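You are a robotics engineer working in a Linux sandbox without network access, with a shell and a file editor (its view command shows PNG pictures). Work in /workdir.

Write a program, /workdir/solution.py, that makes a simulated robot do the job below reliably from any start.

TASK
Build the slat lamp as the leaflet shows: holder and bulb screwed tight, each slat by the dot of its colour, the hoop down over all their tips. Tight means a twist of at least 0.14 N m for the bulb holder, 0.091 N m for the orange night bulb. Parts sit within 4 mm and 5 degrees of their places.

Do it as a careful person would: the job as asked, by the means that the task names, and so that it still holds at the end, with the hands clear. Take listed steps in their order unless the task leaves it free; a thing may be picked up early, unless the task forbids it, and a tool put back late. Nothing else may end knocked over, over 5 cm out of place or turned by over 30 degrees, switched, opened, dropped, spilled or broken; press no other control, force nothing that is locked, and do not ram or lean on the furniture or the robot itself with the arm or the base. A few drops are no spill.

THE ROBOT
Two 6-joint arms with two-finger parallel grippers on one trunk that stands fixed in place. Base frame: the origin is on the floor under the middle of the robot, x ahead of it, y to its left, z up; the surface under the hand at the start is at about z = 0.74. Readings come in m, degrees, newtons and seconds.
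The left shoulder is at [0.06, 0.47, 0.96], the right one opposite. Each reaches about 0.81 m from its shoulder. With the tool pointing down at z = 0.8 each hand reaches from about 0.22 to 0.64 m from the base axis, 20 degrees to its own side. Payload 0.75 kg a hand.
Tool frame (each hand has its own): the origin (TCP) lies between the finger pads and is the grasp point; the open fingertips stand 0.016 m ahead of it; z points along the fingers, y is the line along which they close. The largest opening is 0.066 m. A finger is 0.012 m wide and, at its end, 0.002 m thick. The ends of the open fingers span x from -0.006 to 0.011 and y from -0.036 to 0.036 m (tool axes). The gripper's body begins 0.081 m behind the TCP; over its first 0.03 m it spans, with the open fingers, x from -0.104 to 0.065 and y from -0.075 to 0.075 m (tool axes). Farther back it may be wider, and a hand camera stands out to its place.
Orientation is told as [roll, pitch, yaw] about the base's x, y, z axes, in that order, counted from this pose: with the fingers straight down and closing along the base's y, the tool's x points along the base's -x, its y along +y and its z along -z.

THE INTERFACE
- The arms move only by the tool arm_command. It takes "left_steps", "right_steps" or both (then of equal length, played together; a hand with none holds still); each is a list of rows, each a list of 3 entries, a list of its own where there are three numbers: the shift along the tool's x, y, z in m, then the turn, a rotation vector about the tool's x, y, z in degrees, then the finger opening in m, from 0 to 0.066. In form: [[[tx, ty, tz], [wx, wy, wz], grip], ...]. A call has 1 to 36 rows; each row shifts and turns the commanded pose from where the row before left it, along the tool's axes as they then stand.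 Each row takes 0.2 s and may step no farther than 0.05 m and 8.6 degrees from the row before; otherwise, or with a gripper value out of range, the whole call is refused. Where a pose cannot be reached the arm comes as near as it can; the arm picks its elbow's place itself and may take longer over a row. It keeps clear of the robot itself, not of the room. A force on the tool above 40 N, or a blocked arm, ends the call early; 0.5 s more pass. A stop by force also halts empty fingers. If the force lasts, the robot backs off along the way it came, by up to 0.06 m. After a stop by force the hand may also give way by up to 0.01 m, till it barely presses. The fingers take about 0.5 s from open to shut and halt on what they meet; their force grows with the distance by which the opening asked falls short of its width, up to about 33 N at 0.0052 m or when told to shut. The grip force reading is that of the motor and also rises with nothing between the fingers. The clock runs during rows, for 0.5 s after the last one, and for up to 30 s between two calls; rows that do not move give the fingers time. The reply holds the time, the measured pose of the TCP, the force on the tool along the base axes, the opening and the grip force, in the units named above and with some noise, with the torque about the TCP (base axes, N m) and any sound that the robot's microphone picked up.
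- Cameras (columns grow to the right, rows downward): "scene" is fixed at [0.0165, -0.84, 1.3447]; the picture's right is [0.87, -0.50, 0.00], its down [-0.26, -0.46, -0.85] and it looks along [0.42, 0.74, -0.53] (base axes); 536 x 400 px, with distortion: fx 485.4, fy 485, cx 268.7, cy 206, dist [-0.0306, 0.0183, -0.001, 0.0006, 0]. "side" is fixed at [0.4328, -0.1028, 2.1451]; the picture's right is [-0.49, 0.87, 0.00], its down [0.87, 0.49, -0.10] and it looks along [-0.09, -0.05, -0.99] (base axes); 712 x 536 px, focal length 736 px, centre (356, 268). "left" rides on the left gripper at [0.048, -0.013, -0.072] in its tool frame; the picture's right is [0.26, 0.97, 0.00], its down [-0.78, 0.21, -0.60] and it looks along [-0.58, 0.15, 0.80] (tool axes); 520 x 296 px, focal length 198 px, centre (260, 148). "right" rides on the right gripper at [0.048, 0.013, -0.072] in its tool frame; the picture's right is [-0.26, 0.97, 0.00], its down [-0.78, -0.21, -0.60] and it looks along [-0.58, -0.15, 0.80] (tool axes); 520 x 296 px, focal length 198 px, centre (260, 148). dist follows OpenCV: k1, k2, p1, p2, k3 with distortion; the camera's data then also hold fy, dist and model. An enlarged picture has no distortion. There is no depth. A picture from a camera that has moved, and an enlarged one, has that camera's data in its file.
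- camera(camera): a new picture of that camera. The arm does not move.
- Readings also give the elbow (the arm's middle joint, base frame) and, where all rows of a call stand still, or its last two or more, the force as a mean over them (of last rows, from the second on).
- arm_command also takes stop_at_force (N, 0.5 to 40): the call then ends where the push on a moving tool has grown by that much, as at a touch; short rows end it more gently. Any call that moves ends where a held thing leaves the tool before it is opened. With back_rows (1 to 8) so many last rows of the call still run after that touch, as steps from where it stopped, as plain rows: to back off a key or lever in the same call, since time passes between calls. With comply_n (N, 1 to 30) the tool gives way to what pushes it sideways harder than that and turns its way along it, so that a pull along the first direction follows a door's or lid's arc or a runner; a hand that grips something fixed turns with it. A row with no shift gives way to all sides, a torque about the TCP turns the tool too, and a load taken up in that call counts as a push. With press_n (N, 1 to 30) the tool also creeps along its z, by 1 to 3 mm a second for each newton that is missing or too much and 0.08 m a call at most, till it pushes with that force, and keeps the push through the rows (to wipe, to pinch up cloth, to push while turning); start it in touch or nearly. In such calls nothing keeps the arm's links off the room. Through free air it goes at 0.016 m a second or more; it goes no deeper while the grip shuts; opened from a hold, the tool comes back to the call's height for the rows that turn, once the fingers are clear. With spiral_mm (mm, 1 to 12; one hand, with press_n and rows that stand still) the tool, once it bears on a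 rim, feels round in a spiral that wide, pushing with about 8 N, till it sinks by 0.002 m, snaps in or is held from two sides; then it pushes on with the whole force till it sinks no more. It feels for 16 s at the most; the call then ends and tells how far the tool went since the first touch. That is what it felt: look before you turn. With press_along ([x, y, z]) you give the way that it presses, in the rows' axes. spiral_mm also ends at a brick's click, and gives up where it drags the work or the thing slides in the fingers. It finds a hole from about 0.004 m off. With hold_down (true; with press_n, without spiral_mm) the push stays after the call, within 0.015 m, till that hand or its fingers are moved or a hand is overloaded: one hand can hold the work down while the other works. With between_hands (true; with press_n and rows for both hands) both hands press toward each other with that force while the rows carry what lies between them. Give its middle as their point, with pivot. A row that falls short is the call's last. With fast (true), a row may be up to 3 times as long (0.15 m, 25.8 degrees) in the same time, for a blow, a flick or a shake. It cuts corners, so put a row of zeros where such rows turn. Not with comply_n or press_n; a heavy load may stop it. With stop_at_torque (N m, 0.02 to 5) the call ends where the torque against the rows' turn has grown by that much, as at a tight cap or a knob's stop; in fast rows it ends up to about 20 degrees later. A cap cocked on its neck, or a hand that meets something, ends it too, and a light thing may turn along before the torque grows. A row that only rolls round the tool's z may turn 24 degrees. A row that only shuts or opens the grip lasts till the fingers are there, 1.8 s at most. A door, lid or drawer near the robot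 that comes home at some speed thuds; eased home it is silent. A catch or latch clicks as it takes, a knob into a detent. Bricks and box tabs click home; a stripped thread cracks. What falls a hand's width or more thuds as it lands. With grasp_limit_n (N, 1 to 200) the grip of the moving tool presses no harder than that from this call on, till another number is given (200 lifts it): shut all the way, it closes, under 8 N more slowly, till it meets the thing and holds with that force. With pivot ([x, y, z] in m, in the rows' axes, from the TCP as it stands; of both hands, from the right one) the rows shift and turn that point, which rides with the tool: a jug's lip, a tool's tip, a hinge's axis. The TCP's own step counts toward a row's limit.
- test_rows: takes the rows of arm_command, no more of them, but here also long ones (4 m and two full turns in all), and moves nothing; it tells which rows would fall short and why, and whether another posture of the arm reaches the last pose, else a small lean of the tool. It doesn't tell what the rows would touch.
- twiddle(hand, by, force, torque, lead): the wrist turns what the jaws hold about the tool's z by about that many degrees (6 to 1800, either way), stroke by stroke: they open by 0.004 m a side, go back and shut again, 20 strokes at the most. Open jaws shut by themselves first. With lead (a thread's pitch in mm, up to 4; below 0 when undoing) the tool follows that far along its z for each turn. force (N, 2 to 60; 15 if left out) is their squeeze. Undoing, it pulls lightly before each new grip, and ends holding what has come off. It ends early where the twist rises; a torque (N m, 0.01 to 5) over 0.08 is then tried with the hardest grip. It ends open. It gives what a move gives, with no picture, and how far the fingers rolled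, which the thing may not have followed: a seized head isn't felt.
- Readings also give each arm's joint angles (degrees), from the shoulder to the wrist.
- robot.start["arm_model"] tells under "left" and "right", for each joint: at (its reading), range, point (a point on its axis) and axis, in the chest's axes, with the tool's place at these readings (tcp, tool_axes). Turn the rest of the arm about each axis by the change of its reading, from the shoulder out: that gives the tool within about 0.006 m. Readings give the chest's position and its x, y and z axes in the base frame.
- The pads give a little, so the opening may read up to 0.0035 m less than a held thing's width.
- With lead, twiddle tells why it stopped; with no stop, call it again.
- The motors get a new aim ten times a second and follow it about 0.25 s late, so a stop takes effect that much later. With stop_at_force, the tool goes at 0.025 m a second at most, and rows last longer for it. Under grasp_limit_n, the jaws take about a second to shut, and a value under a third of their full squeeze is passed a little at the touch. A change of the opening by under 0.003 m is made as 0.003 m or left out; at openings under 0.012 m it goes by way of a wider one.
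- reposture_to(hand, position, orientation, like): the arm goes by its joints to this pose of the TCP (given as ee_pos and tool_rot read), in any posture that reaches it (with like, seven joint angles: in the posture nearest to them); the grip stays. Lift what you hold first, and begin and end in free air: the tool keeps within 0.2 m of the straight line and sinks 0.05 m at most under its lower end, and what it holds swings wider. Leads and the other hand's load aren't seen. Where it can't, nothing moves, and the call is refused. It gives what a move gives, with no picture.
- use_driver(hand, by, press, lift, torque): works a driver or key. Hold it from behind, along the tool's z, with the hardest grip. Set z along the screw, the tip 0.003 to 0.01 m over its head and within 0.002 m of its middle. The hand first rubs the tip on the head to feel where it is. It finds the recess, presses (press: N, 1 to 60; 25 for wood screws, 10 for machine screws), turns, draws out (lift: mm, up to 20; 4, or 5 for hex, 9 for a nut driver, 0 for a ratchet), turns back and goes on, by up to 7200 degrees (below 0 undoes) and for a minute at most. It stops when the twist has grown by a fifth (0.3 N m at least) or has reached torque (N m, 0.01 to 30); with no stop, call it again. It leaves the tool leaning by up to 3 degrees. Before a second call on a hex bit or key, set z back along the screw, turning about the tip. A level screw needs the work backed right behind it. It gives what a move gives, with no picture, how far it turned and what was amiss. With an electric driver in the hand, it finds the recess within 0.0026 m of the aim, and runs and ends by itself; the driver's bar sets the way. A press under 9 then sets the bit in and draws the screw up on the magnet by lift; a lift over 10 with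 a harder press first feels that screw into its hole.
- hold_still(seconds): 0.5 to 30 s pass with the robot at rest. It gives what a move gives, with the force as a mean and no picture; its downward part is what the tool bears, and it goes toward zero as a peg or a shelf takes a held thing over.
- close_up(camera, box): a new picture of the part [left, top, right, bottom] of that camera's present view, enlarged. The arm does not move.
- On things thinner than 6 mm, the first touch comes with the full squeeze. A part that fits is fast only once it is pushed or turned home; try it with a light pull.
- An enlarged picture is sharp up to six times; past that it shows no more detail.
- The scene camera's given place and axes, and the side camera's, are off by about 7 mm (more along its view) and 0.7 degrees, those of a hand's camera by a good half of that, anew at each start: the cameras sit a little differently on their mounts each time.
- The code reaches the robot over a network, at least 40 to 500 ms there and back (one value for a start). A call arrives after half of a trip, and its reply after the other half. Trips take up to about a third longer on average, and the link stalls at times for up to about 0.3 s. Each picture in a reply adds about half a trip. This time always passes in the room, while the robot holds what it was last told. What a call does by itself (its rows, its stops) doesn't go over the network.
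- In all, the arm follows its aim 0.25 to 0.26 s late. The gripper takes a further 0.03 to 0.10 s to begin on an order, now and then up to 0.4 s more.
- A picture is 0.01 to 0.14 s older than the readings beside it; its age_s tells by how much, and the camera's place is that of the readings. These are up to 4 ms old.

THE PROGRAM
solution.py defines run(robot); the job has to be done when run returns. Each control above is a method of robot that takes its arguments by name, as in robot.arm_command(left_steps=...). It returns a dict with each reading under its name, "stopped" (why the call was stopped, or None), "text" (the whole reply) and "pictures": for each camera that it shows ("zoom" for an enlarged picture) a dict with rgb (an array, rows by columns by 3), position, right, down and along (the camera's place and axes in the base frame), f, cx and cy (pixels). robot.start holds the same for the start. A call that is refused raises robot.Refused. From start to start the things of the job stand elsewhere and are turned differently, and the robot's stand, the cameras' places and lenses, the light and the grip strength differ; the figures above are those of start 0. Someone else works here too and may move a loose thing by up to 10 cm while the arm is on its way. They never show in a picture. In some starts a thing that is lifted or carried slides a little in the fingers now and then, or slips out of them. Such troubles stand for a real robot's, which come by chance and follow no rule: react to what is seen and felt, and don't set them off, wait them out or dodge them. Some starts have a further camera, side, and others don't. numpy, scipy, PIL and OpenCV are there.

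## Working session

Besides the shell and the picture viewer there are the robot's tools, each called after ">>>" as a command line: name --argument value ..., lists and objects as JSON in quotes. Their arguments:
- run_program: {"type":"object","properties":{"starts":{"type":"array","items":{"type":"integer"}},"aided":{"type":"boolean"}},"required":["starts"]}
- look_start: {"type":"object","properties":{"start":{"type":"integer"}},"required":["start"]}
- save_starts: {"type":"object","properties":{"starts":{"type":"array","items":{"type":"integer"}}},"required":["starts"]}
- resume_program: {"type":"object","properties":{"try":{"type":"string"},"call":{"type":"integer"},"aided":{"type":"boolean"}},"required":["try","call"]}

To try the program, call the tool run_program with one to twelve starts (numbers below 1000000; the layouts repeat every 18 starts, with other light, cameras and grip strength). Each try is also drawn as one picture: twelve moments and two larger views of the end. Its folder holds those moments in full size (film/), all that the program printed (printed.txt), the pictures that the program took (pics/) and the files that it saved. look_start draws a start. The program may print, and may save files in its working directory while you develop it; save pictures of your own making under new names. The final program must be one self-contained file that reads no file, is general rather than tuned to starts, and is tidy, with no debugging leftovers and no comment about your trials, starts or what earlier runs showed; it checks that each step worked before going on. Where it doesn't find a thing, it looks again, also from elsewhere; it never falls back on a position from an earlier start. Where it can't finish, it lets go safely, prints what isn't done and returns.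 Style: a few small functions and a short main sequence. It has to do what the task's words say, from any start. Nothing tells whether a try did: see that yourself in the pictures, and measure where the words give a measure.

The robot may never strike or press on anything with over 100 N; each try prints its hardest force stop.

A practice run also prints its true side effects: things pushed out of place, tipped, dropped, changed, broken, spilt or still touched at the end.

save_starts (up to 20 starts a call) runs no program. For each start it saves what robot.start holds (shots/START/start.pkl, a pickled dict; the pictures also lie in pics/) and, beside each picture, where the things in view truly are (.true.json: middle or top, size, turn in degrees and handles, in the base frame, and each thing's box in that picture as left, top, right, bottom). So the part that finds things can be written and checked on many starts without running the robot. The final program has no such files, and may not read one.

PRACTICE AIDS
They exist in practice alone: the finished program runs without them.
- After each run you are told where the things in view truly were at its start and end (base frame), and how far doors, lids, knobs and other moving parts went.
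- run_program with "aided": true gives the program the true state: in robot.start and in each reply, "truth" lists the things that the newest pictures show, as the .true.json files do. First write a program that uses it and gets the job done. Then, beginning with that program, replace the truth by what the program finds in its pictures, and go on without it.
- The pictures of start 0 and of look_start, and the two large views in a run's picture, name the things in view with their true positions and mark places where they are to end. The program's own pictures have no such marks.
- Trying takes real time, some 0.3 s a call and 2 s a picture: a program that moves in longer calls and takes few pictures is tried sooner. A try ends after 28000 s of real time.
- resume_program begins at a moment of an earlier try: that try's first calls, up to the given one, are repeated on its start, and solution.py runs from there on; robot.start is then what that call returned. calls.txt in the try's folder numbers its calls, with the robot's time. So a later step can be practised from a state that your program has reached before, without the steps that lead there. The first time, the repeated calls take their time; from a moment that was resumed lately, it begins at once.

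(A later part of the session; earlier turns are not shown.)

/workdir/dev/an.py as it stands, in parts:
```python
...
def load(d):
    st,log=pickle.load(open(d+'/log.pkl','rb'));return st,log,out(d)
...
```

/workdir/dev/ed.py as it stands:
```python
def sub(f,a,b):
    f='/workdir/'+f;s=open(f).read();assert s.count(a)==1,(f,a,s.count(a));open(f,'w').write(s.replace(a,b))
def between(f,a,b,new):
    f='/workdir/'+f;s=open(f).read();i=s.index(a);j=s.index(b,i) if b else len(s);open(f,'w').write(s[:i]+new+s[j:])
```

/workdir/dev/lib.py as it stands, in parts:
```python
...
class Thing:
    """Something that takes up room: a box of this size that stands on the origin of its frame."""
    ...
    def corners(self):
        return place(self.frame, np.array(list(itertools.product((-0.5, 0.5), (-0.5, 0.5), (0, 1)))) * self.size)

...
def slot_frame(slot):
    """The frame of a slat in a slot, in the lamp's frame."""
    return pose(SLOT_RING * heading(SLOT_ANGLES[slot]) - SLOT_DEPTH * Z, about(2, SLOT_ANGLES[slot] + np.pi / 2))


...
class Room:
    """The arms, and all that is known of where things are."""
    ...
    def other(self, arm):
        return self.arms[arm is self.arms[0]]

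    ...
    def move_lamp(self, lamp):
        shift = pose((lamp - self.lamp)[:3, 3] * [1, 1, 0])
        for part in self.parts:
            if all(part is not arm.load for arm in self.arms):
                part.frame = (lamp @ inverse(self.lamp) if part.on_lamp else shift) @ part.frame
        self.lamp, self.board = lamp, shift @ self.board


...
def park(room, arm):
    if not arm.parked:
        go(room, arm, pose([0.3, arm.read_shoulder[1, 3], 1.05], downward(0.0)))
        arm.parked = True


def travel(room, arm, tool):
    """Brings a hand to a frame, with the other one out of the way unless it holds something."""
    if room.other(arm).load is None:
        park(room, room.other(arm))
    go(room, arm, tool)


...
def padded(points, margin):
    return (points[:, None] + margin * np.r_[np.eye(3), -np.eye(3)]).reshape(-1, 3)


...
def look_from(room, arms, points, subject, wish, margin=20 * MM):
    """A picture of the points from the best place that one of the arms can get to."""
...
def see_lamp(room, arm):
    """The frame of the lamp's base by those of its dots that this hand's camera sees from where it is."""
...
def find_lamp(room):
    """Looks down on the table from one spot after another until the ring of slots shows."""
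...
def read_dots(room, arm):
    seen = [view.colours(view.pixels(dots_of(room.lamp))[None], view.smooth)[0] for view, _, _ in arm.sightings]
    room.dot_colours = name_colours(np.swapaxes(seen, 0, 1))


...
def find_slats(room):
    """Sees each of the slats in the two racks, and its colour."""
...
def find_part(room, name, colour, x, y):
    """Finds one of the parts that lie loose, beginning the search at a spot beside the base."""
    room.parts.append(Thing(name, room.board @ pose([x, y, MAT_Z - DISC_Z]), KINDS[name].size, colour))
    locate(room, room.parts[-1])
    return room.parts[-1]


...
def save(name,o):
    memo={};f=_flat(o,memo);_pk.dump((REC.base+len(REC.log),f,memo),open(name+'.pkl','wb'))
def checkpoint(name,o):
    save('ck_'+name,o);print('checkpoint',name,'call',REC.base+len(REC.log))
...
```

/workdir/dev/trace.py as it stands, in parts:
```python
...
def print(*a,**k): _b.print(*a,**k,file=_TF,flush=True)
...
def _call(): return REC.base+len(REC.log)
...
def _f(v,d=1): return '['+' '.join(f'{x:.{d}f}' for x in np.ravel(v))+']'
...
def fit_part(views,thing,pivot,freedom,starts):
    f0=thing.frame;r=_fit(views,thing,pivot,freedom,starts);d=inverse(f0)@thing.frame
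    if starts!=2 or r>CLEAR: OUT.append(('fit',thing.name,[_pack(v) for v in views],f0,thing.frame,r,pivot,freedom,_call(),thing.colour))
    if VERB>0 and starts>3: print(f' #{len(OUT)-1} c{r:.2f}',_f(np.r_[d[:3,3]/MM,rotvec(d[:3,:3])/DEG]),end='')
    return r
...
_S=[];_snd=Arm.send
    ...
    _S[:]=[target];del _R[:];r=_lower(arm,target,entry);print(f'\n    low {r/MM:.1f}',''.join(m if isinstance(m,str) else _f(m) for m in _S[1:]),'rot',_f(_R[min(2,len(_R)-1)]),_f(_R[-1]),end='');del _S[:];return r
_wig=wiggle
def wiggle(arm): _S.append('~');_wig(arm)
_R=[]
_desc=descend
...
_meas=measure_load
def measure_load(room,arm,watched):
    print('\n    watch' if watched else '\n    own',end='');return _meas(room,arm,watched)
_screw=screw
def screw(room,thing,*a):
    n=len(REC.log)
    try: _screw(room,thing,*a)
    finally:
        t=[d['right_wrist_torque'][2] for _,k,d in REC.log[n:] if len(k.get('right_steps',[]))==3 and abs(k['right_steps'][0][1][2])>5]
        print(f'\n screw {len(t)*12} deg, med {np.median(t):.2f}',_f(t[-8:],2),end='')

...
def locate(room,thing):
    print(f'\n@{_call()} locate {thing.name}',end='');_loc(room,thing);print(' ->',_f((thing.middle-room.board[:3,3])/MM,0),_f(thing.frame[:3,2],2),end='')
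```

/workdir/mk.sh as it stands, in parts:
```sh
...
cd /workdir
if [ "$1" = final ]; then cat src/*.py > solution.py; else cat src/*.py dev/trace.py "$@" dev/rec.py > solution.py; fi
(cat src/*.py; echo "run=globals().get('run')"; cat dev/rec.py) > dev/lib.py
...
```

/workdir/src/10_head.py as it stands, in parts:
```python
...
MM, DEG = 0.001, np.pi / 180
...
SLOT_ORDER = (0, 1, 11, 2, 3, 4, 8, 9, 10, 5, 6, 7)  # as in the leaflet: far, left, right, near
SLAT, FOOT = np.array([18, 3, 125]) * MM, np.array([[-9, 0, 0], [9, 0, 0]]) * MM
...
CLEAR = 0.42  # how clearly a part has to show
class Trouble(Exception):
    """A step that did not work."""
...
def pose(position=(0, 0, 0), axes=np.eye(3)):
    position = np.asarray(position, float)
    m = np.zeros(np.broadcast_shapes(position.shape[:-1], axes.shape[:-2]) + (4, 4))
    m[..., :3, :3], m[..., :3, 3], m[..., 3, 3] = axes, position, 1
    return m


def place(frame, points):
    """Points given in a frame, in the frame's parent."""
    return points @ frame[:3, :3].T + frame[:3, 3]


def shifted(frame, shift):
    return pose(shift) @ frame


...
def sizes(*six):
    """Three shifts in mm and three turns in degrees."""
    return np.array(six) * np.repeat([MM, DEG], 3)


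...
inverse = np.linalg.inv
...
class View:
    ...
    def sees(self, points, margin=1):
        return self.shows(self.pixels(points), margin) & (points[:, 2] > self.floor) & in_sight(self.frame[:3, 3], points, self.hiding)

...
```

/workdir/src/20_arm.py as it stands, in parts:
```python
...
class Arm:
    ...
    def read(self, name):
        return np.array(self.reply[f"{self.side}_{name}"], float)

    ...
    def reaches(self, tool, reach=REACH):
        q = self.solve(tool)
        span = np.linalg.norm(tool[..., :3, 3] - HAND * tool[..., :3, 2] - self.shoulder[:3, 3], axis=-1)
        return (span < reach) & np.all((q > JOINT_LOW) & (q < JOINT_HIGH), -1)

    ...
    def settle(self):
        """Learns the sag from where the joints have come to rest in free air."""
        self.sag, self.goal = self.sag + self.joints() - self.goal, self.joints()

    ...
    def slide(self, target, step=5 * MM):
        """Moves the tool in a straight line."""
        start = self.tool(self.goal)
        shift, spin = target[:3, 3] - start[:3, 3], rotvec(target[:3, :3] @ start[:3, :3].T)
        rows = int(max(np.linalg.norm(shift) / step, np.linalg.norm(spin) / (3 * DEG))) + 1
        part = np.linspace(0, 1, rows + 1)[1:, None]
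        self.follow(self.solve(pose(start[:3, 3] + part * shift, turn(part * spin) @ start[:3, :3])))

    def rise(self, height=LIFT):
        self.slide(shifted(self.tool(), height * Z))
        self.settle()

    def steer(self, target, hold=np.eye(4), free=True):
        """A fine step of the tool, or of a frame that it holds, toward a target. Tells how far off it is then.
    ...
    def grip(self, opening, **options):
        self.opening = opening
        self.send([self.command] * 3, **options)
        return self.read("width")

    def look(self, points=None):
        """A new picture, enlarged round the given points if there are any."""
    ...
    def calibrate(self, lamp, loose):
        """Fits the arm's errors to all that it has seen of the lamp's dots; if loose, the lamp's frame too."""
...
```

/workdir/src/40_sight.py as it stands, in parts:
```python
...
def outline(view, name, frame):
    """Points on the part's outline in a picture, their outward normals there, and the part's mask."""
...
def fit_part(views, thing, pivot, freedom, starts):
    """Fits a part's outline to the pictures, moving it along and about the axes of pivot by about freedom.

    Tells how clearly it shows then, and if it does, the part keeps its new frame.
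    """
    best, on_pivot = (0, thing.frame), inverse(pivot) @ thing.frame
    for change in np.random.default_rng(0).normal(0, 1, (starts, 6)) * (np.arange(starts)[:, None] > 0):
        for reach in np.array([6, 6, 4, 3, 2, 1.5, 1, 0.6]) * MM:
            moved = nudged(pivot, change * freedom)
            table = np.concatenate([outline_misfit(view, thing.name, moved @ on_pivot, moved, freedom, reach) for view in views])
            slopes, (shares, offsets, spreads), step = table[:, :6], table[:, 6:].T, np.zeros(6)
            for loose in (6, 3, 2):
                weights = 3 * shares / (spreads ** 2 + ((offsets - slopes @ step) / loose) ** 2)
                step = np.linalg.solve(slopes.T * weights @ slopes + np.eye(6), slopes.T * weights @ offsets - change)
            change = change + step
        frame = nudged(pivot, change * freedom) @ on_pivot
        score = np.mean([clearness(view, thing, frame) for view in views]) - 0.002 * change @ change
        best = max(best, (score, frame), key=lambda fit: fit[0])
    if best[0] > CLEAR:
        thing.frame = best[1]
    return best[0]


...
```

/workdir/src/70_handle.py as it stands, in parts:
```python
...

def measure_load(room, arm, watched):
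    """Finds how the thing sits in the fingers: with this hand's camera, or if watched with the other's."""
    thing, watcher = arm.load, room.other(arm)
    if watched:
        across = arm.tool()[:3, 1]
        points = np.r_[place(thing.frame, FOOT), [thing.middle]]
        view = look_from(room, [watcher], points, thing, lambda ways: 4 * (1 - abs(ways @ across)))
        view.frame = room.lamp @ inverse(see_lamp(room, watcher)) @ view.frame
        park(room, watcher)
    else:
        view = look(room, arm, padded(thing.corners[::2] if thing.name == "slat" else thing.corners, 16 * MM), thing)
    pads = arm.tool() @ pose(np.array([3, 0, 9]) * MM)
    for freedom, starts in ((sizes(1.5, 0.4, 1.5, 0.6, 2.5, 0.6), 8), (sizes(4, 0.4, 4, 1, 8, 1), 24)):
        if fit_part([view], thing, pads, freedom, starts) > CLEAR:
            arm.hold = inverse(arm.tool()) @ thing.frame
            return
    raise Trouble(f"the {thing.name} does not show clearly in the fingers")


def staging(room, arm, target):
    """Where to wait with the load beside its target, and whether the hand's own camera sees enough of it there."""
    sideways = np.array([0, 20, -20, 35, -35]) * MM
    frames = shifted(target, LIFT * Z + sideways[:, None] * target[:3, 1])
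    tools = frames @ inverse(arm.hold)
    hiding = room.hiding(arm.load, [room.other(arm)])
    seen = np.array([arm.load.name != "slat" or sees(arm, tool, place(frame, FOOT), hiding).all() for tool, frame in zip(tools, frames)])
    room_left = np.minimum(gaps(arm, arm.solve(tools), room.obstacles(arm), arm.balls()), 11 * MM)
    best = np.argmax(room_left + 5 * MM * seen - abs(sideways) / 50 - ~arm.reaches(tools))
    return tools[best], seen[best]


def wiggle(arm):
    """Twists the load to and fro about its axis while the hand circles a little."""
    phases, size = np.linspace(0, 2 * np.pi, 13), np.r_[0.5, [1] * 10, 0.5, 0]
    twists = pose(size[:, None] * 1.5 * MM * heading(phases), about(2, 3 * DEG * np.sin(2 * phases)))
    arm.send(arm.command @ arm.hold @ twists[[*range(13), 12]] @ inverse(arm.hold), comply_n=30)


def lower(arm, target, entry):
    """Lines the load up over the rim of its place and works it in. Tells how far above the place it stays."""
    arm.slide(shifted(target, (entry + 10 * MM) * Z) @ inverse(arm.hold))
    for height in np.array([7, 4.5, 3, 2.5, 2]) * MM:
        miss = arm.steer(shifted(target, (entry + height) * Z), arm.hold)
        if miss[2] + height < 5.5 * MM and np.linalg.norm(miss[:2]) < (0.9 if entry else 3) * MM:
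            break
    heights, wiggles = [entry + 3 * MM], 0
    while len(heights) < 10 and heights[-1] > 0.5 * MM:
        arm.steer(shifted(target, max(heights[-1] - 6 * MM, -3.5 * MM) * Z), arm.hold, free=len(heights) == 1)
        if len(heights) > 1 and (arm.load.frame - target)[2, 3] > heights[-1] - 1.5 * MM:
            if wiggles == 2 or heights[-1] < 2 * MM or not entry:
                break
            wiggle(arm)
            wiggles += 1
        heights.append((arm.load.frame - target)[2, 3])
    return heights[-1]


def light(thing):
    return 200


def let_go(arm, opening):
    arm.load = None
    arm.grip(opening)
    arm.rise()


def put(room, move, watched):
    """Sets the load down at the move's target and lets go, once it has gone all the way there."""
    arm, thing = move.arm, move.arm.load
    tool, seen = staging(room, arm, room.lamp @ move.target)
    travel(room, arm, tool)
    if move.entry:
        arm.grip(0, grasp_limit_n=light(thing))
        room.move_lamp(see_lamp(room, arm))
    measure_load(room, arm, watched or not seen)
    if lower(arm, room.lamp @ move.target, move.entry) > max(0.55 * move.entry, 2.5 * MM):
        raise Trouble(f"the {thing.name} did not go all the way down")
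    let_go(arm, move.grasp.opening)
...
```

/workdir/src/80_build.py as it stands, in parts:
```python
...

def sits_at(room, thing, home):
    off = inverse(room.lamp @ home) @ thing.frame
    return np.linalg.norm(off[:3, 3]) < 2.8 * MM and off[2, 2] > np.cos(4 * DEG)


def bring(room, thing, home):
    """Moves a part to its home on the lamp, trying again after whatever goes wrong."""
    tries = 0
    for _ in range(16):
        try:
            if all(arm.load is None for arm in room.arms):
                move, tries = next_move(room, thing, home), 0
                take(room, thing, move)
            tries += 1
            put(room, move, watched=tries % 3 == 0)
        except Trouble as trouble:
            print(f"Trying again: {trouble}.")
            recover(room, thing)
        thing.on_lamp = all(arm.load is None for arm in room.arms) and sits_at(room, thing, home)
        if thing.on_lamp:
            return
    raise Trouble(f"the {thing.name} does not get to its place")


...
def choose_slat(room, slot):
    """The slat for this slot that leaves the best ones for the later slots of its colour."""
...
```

View /workdir/m.png

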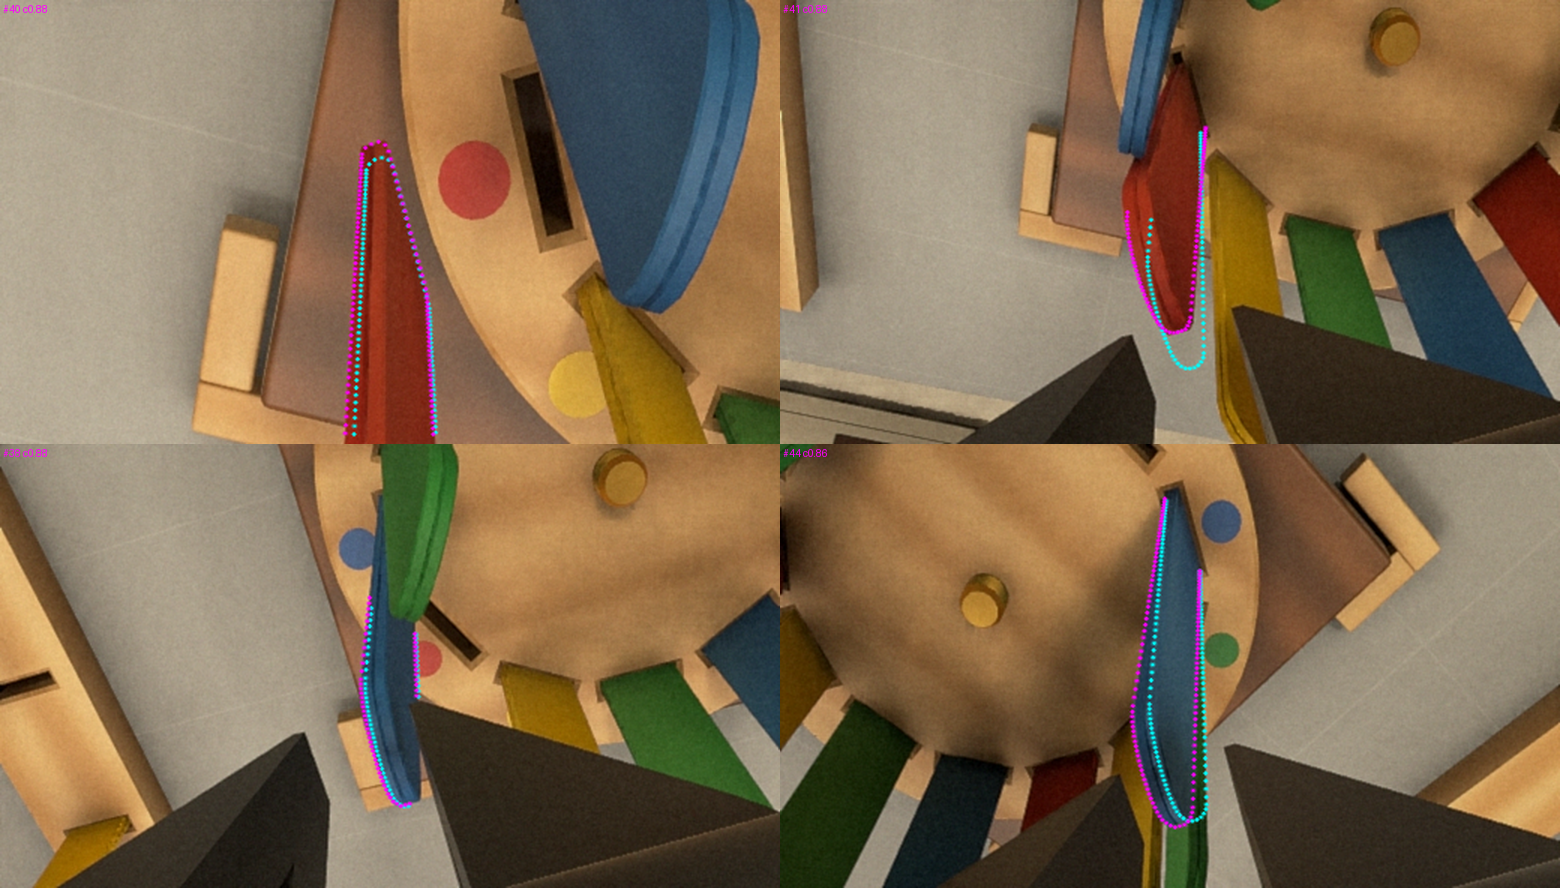

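```bash
cd /workdir && cp -r src dev/src_old5 && cd dev && python3 - <<'E'
from ed import *
between('src/70_handle.py','def measure_load','def staging','''def measure_load(room, arm, watchers):
    """Finds how the thing sits in the fingers: with this hand's camera, and from each of these ways with the other's."""
    thing, watcher = arm.load, room.other(arm)
    views = [look(room, arm, padded(thing.corners[::2] if thing.name == "slat" else thing.corners, 16 * MM), thing)]
    points = np.r_[place(thing.frame, FOOT), [thing.middle]] if thing.name == "slat" else thing.corners
    for way in watchers:
        views.append(look_from(room, [watcher], points, thing, lambda ways: 4 * (1 - abs(ways @ way))))
        views[-1].frame = room.lamp @ inverse(see_lamp(room, watcher)) @ views[-1].frame
    park(room, watcher)
    pads, shape = arm.tool() @ pose(np.array([3, 0, 9]) * MM), Thing(thing.name, thing.frame, thing.size)
    for freedom, starts in ((sizes(1.5, 0.4, 1.5, 0.6, 2.5, 0.6), 8), (sizes(4, 0.4, 4, 1, 8, 1), 24)):
        if fit_part(views, shape, pads, freedom, starts) > CLEAR + 0.1 * (starts < 10):
            arm.hold = inverse(arm.tool()) @ shape.frame
            return
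    raise Trouble(f"the {thing.name} does not show clearly in the fingers")


''')
between('src/70_handle.py','def wiggle',None,'''def lower(arm, target, entry):
    """Lines the load up over the rim of its place and brings it down until it bears on something.

    Tells how far above the place it stays.
    """
    def step(height):
        return arm.steer(shifted(target, height * Z), arm.hold) + height * Z

    arm.slide(shifted(target, (entry + 10 * MM) * Z) @ inverse(arm.hold))
    for height in np.array([7, 4.5, 3, 2.5, 2]) * MM:
        off = step(entry + height)
        if off[2] < entry + 5.5 * MM and np.linalg.norm(off[:2]) < (0.9 if entry else 3) * MM:
            break
    arm.settle()
    free_sag, push = arm.sag, 0
    while off[2] > 0.5 * MM and push < min(2 * MM + off[2], 9 * MM):
        height = max(off[2] - 5 * MM, -2 * MM)
        off = step(height)
        push += off[2] - height
    arm.settle()
    arm.sag = free_sag
    return off[2]


def let_go(arm, opening):
    arm.load = None
    arm.grip(opening)
    arm.rise()


def put(room, move, tries):
    """Sets the load down at the move's target and lets go, once it has gone all the way there."""
    arm, thing = move.arm, move.arm.load
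    tool, seen = staging(room, arm, room.lamp @ move.target)
    travel(room, arm, tool)
    if move.entry:
        room.move_lamp(see_lamp(room, arm))
    watchers = [tool[:3, 1], thing.frame[:3, 0]][:min(tries, 2) + (not seen)] if move.entry else []
    measure_load(room, arm, watchers)
    if lower(arm, room.lamp @ move.target, move.entry) > max(0.55 * move.entry, 2.5 * MM):
        raise Trouble(f"the {thing.name} did not go all the way down")
    let_go(arm, move.grasp.opening)
    thing.frame = room.lamp @ move.target
    if thing.name == "slat" and move.entry:
        view = look(room, arm, padded(thing.corners, 8 * MM), thing)
        if fit_part([view], thing, thing.frame, sizes(1, 1, 2, 2, 2, 1), 4) < CLEAR or not sits_at(room, thing, move.target, 0.6):
            raise Trouble("the slat does not show straight in its slot")


def sits_at(room, thing, home, tolerance=1):
    off = inverse(room.lamp @ home) @ thing.frame
    return np.linalg.norm(off[:3, 3]) < tolerance * 4 * MM and off[2, 2] > np.cos(tolerance * 5 * DEG)


def recover(room, thing):
    """After a mishap: draws the hands up, and finds the thing again unless it is still held."""
    for arm in room.arms:
        if arm.load is not None and arm.read("width") < 0.4 * min(arm.load.size.min(), 13 * MM):
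            arm.load = None
        if arm.load is None and arm.opening == 0:
            arm.grip(arm.read("width") + 10 * MM)
        if not arm.parked:
            arm.rise(20 * MM)
    if all(arm.load is None for arm in room.arms) and not examine(room, thing):
        locate(room, thing)
''')
sub('src/70_handle.py','''seen = np.array([arm.load.name != "slat" or sees(arm, tool, place(frame, FOOT), hiding).all() for tool, frame in zip(tools, frames)])''',
'''seen = np.array([sees(arm, tool, place(frame, FOOT), hiding).all() if arm.load.name == "slat" else arm.load.name != "bulb"
                     for tool, frame in zip(tools, frames)])''')
between('src/80_build.py','def sits_at','def bring','')
sub('src/80_build.py','''            tries += 1
            put(room, move, watched=tries % 3 == 0)''','''            tries += 1
            put(room, move, tries - 1)''')
sub('src/40_sight.py','''    best, on_pivot = (0, thing.frame), inverse(pivot) @ thing.frame
''','''    best, on_pivot = (0, thing.frame), inverse(pivot) @ thing.frame
    views = [view for view in views if len(outline(view, thing.name, thing.frame)[0]) >= 30] or views
''')
sub('src/20_arm.py','''        self.slide(shifted(self.tool(), height * Z))
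        self.settle()''','''        tools = shifted(self.tool(), np.linspace(0, height, 8)[:, None] * Z)
        self.slide(tools[np.flatnonzero(self.reaches(tools)).max(initial=0)])
        self.settle()''')
sub('dev/trace.py','''_wig=wiggle
def wiggle(arm): _S.append('~');_wig(arm)
''','')
sub('dev/trace.py','''def measure_load(room,arm,watched):
    print('\\n    watch' if watched else '\\n    own',end='');return _meas(room,arm,watched)''','''def measure_load(room,arm,w):
    print(f'\\n    watch{len(w)}' if len(w) else '\\n    own',end='');return _meas(room,arm,w)
_exa=examine
def examine(room,thing):
    print(f' exam@{_call()}',end='');return _exa(room,thing)''')
E
cat > /workdir/dev/t.py <<'E'
def run(robot):
    room=Room(robot)
    for arm in room.arms: arm.rise(5*MM)
    first=find_lamp(room)
    for arm in (first,room.other(first)): calibrate(room,arm,arm is first)
    read_dots(room,first);find_slats(room)
    print(_f(room.lamp[:3,3]/MM),''.join(c[0] for c in room.dot_colours),''.join(p.colour[0] for p in room.parts),_call())
    H,B,O=find_part(room,'holder','cream',-.04,-.31),find_part(room,'bulb','orange',.04,-.31),find_part(room,'hoop','brown',0,.3)
    checkpoint('found',room)
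    bring(room,H,pose(6.5*MM*Z));screw(room,H,0,.14,20);print(examine(room,H),_f((inverse(room.lamp)@H.frame)[:3,3]/MM));H.frame=room.lamp.copy();checkpoint('holder',room)
    bring(room,B,pose(24.6*MM*Z));screw(room,B,.021,.091,14);print(examine(room,B),_f((inverse(room.lamp)@B.frame)[:3,3]/MM));B.frame=room.lamp@pose(.021*Z);checkpoint('bulb',room)
    for slot in SLOT_ORDER:
        bring(room,choose_slat(room,slot),slot_frame(slot));save(f'ck_slat{slot}',room)
    checkpoint('slats',room)
    bring(room,O,pose(99*MM*Z))
    print(examine(room,O),_f((inverse(room.lamp)@O.frame)[:3,3]/MM))
    for arm in room.arms: park(room,arm)
    print('\nDONE',_call())
E
cd /workdir && ./mk.sh dev/t.py
```

```text
(no output)
```

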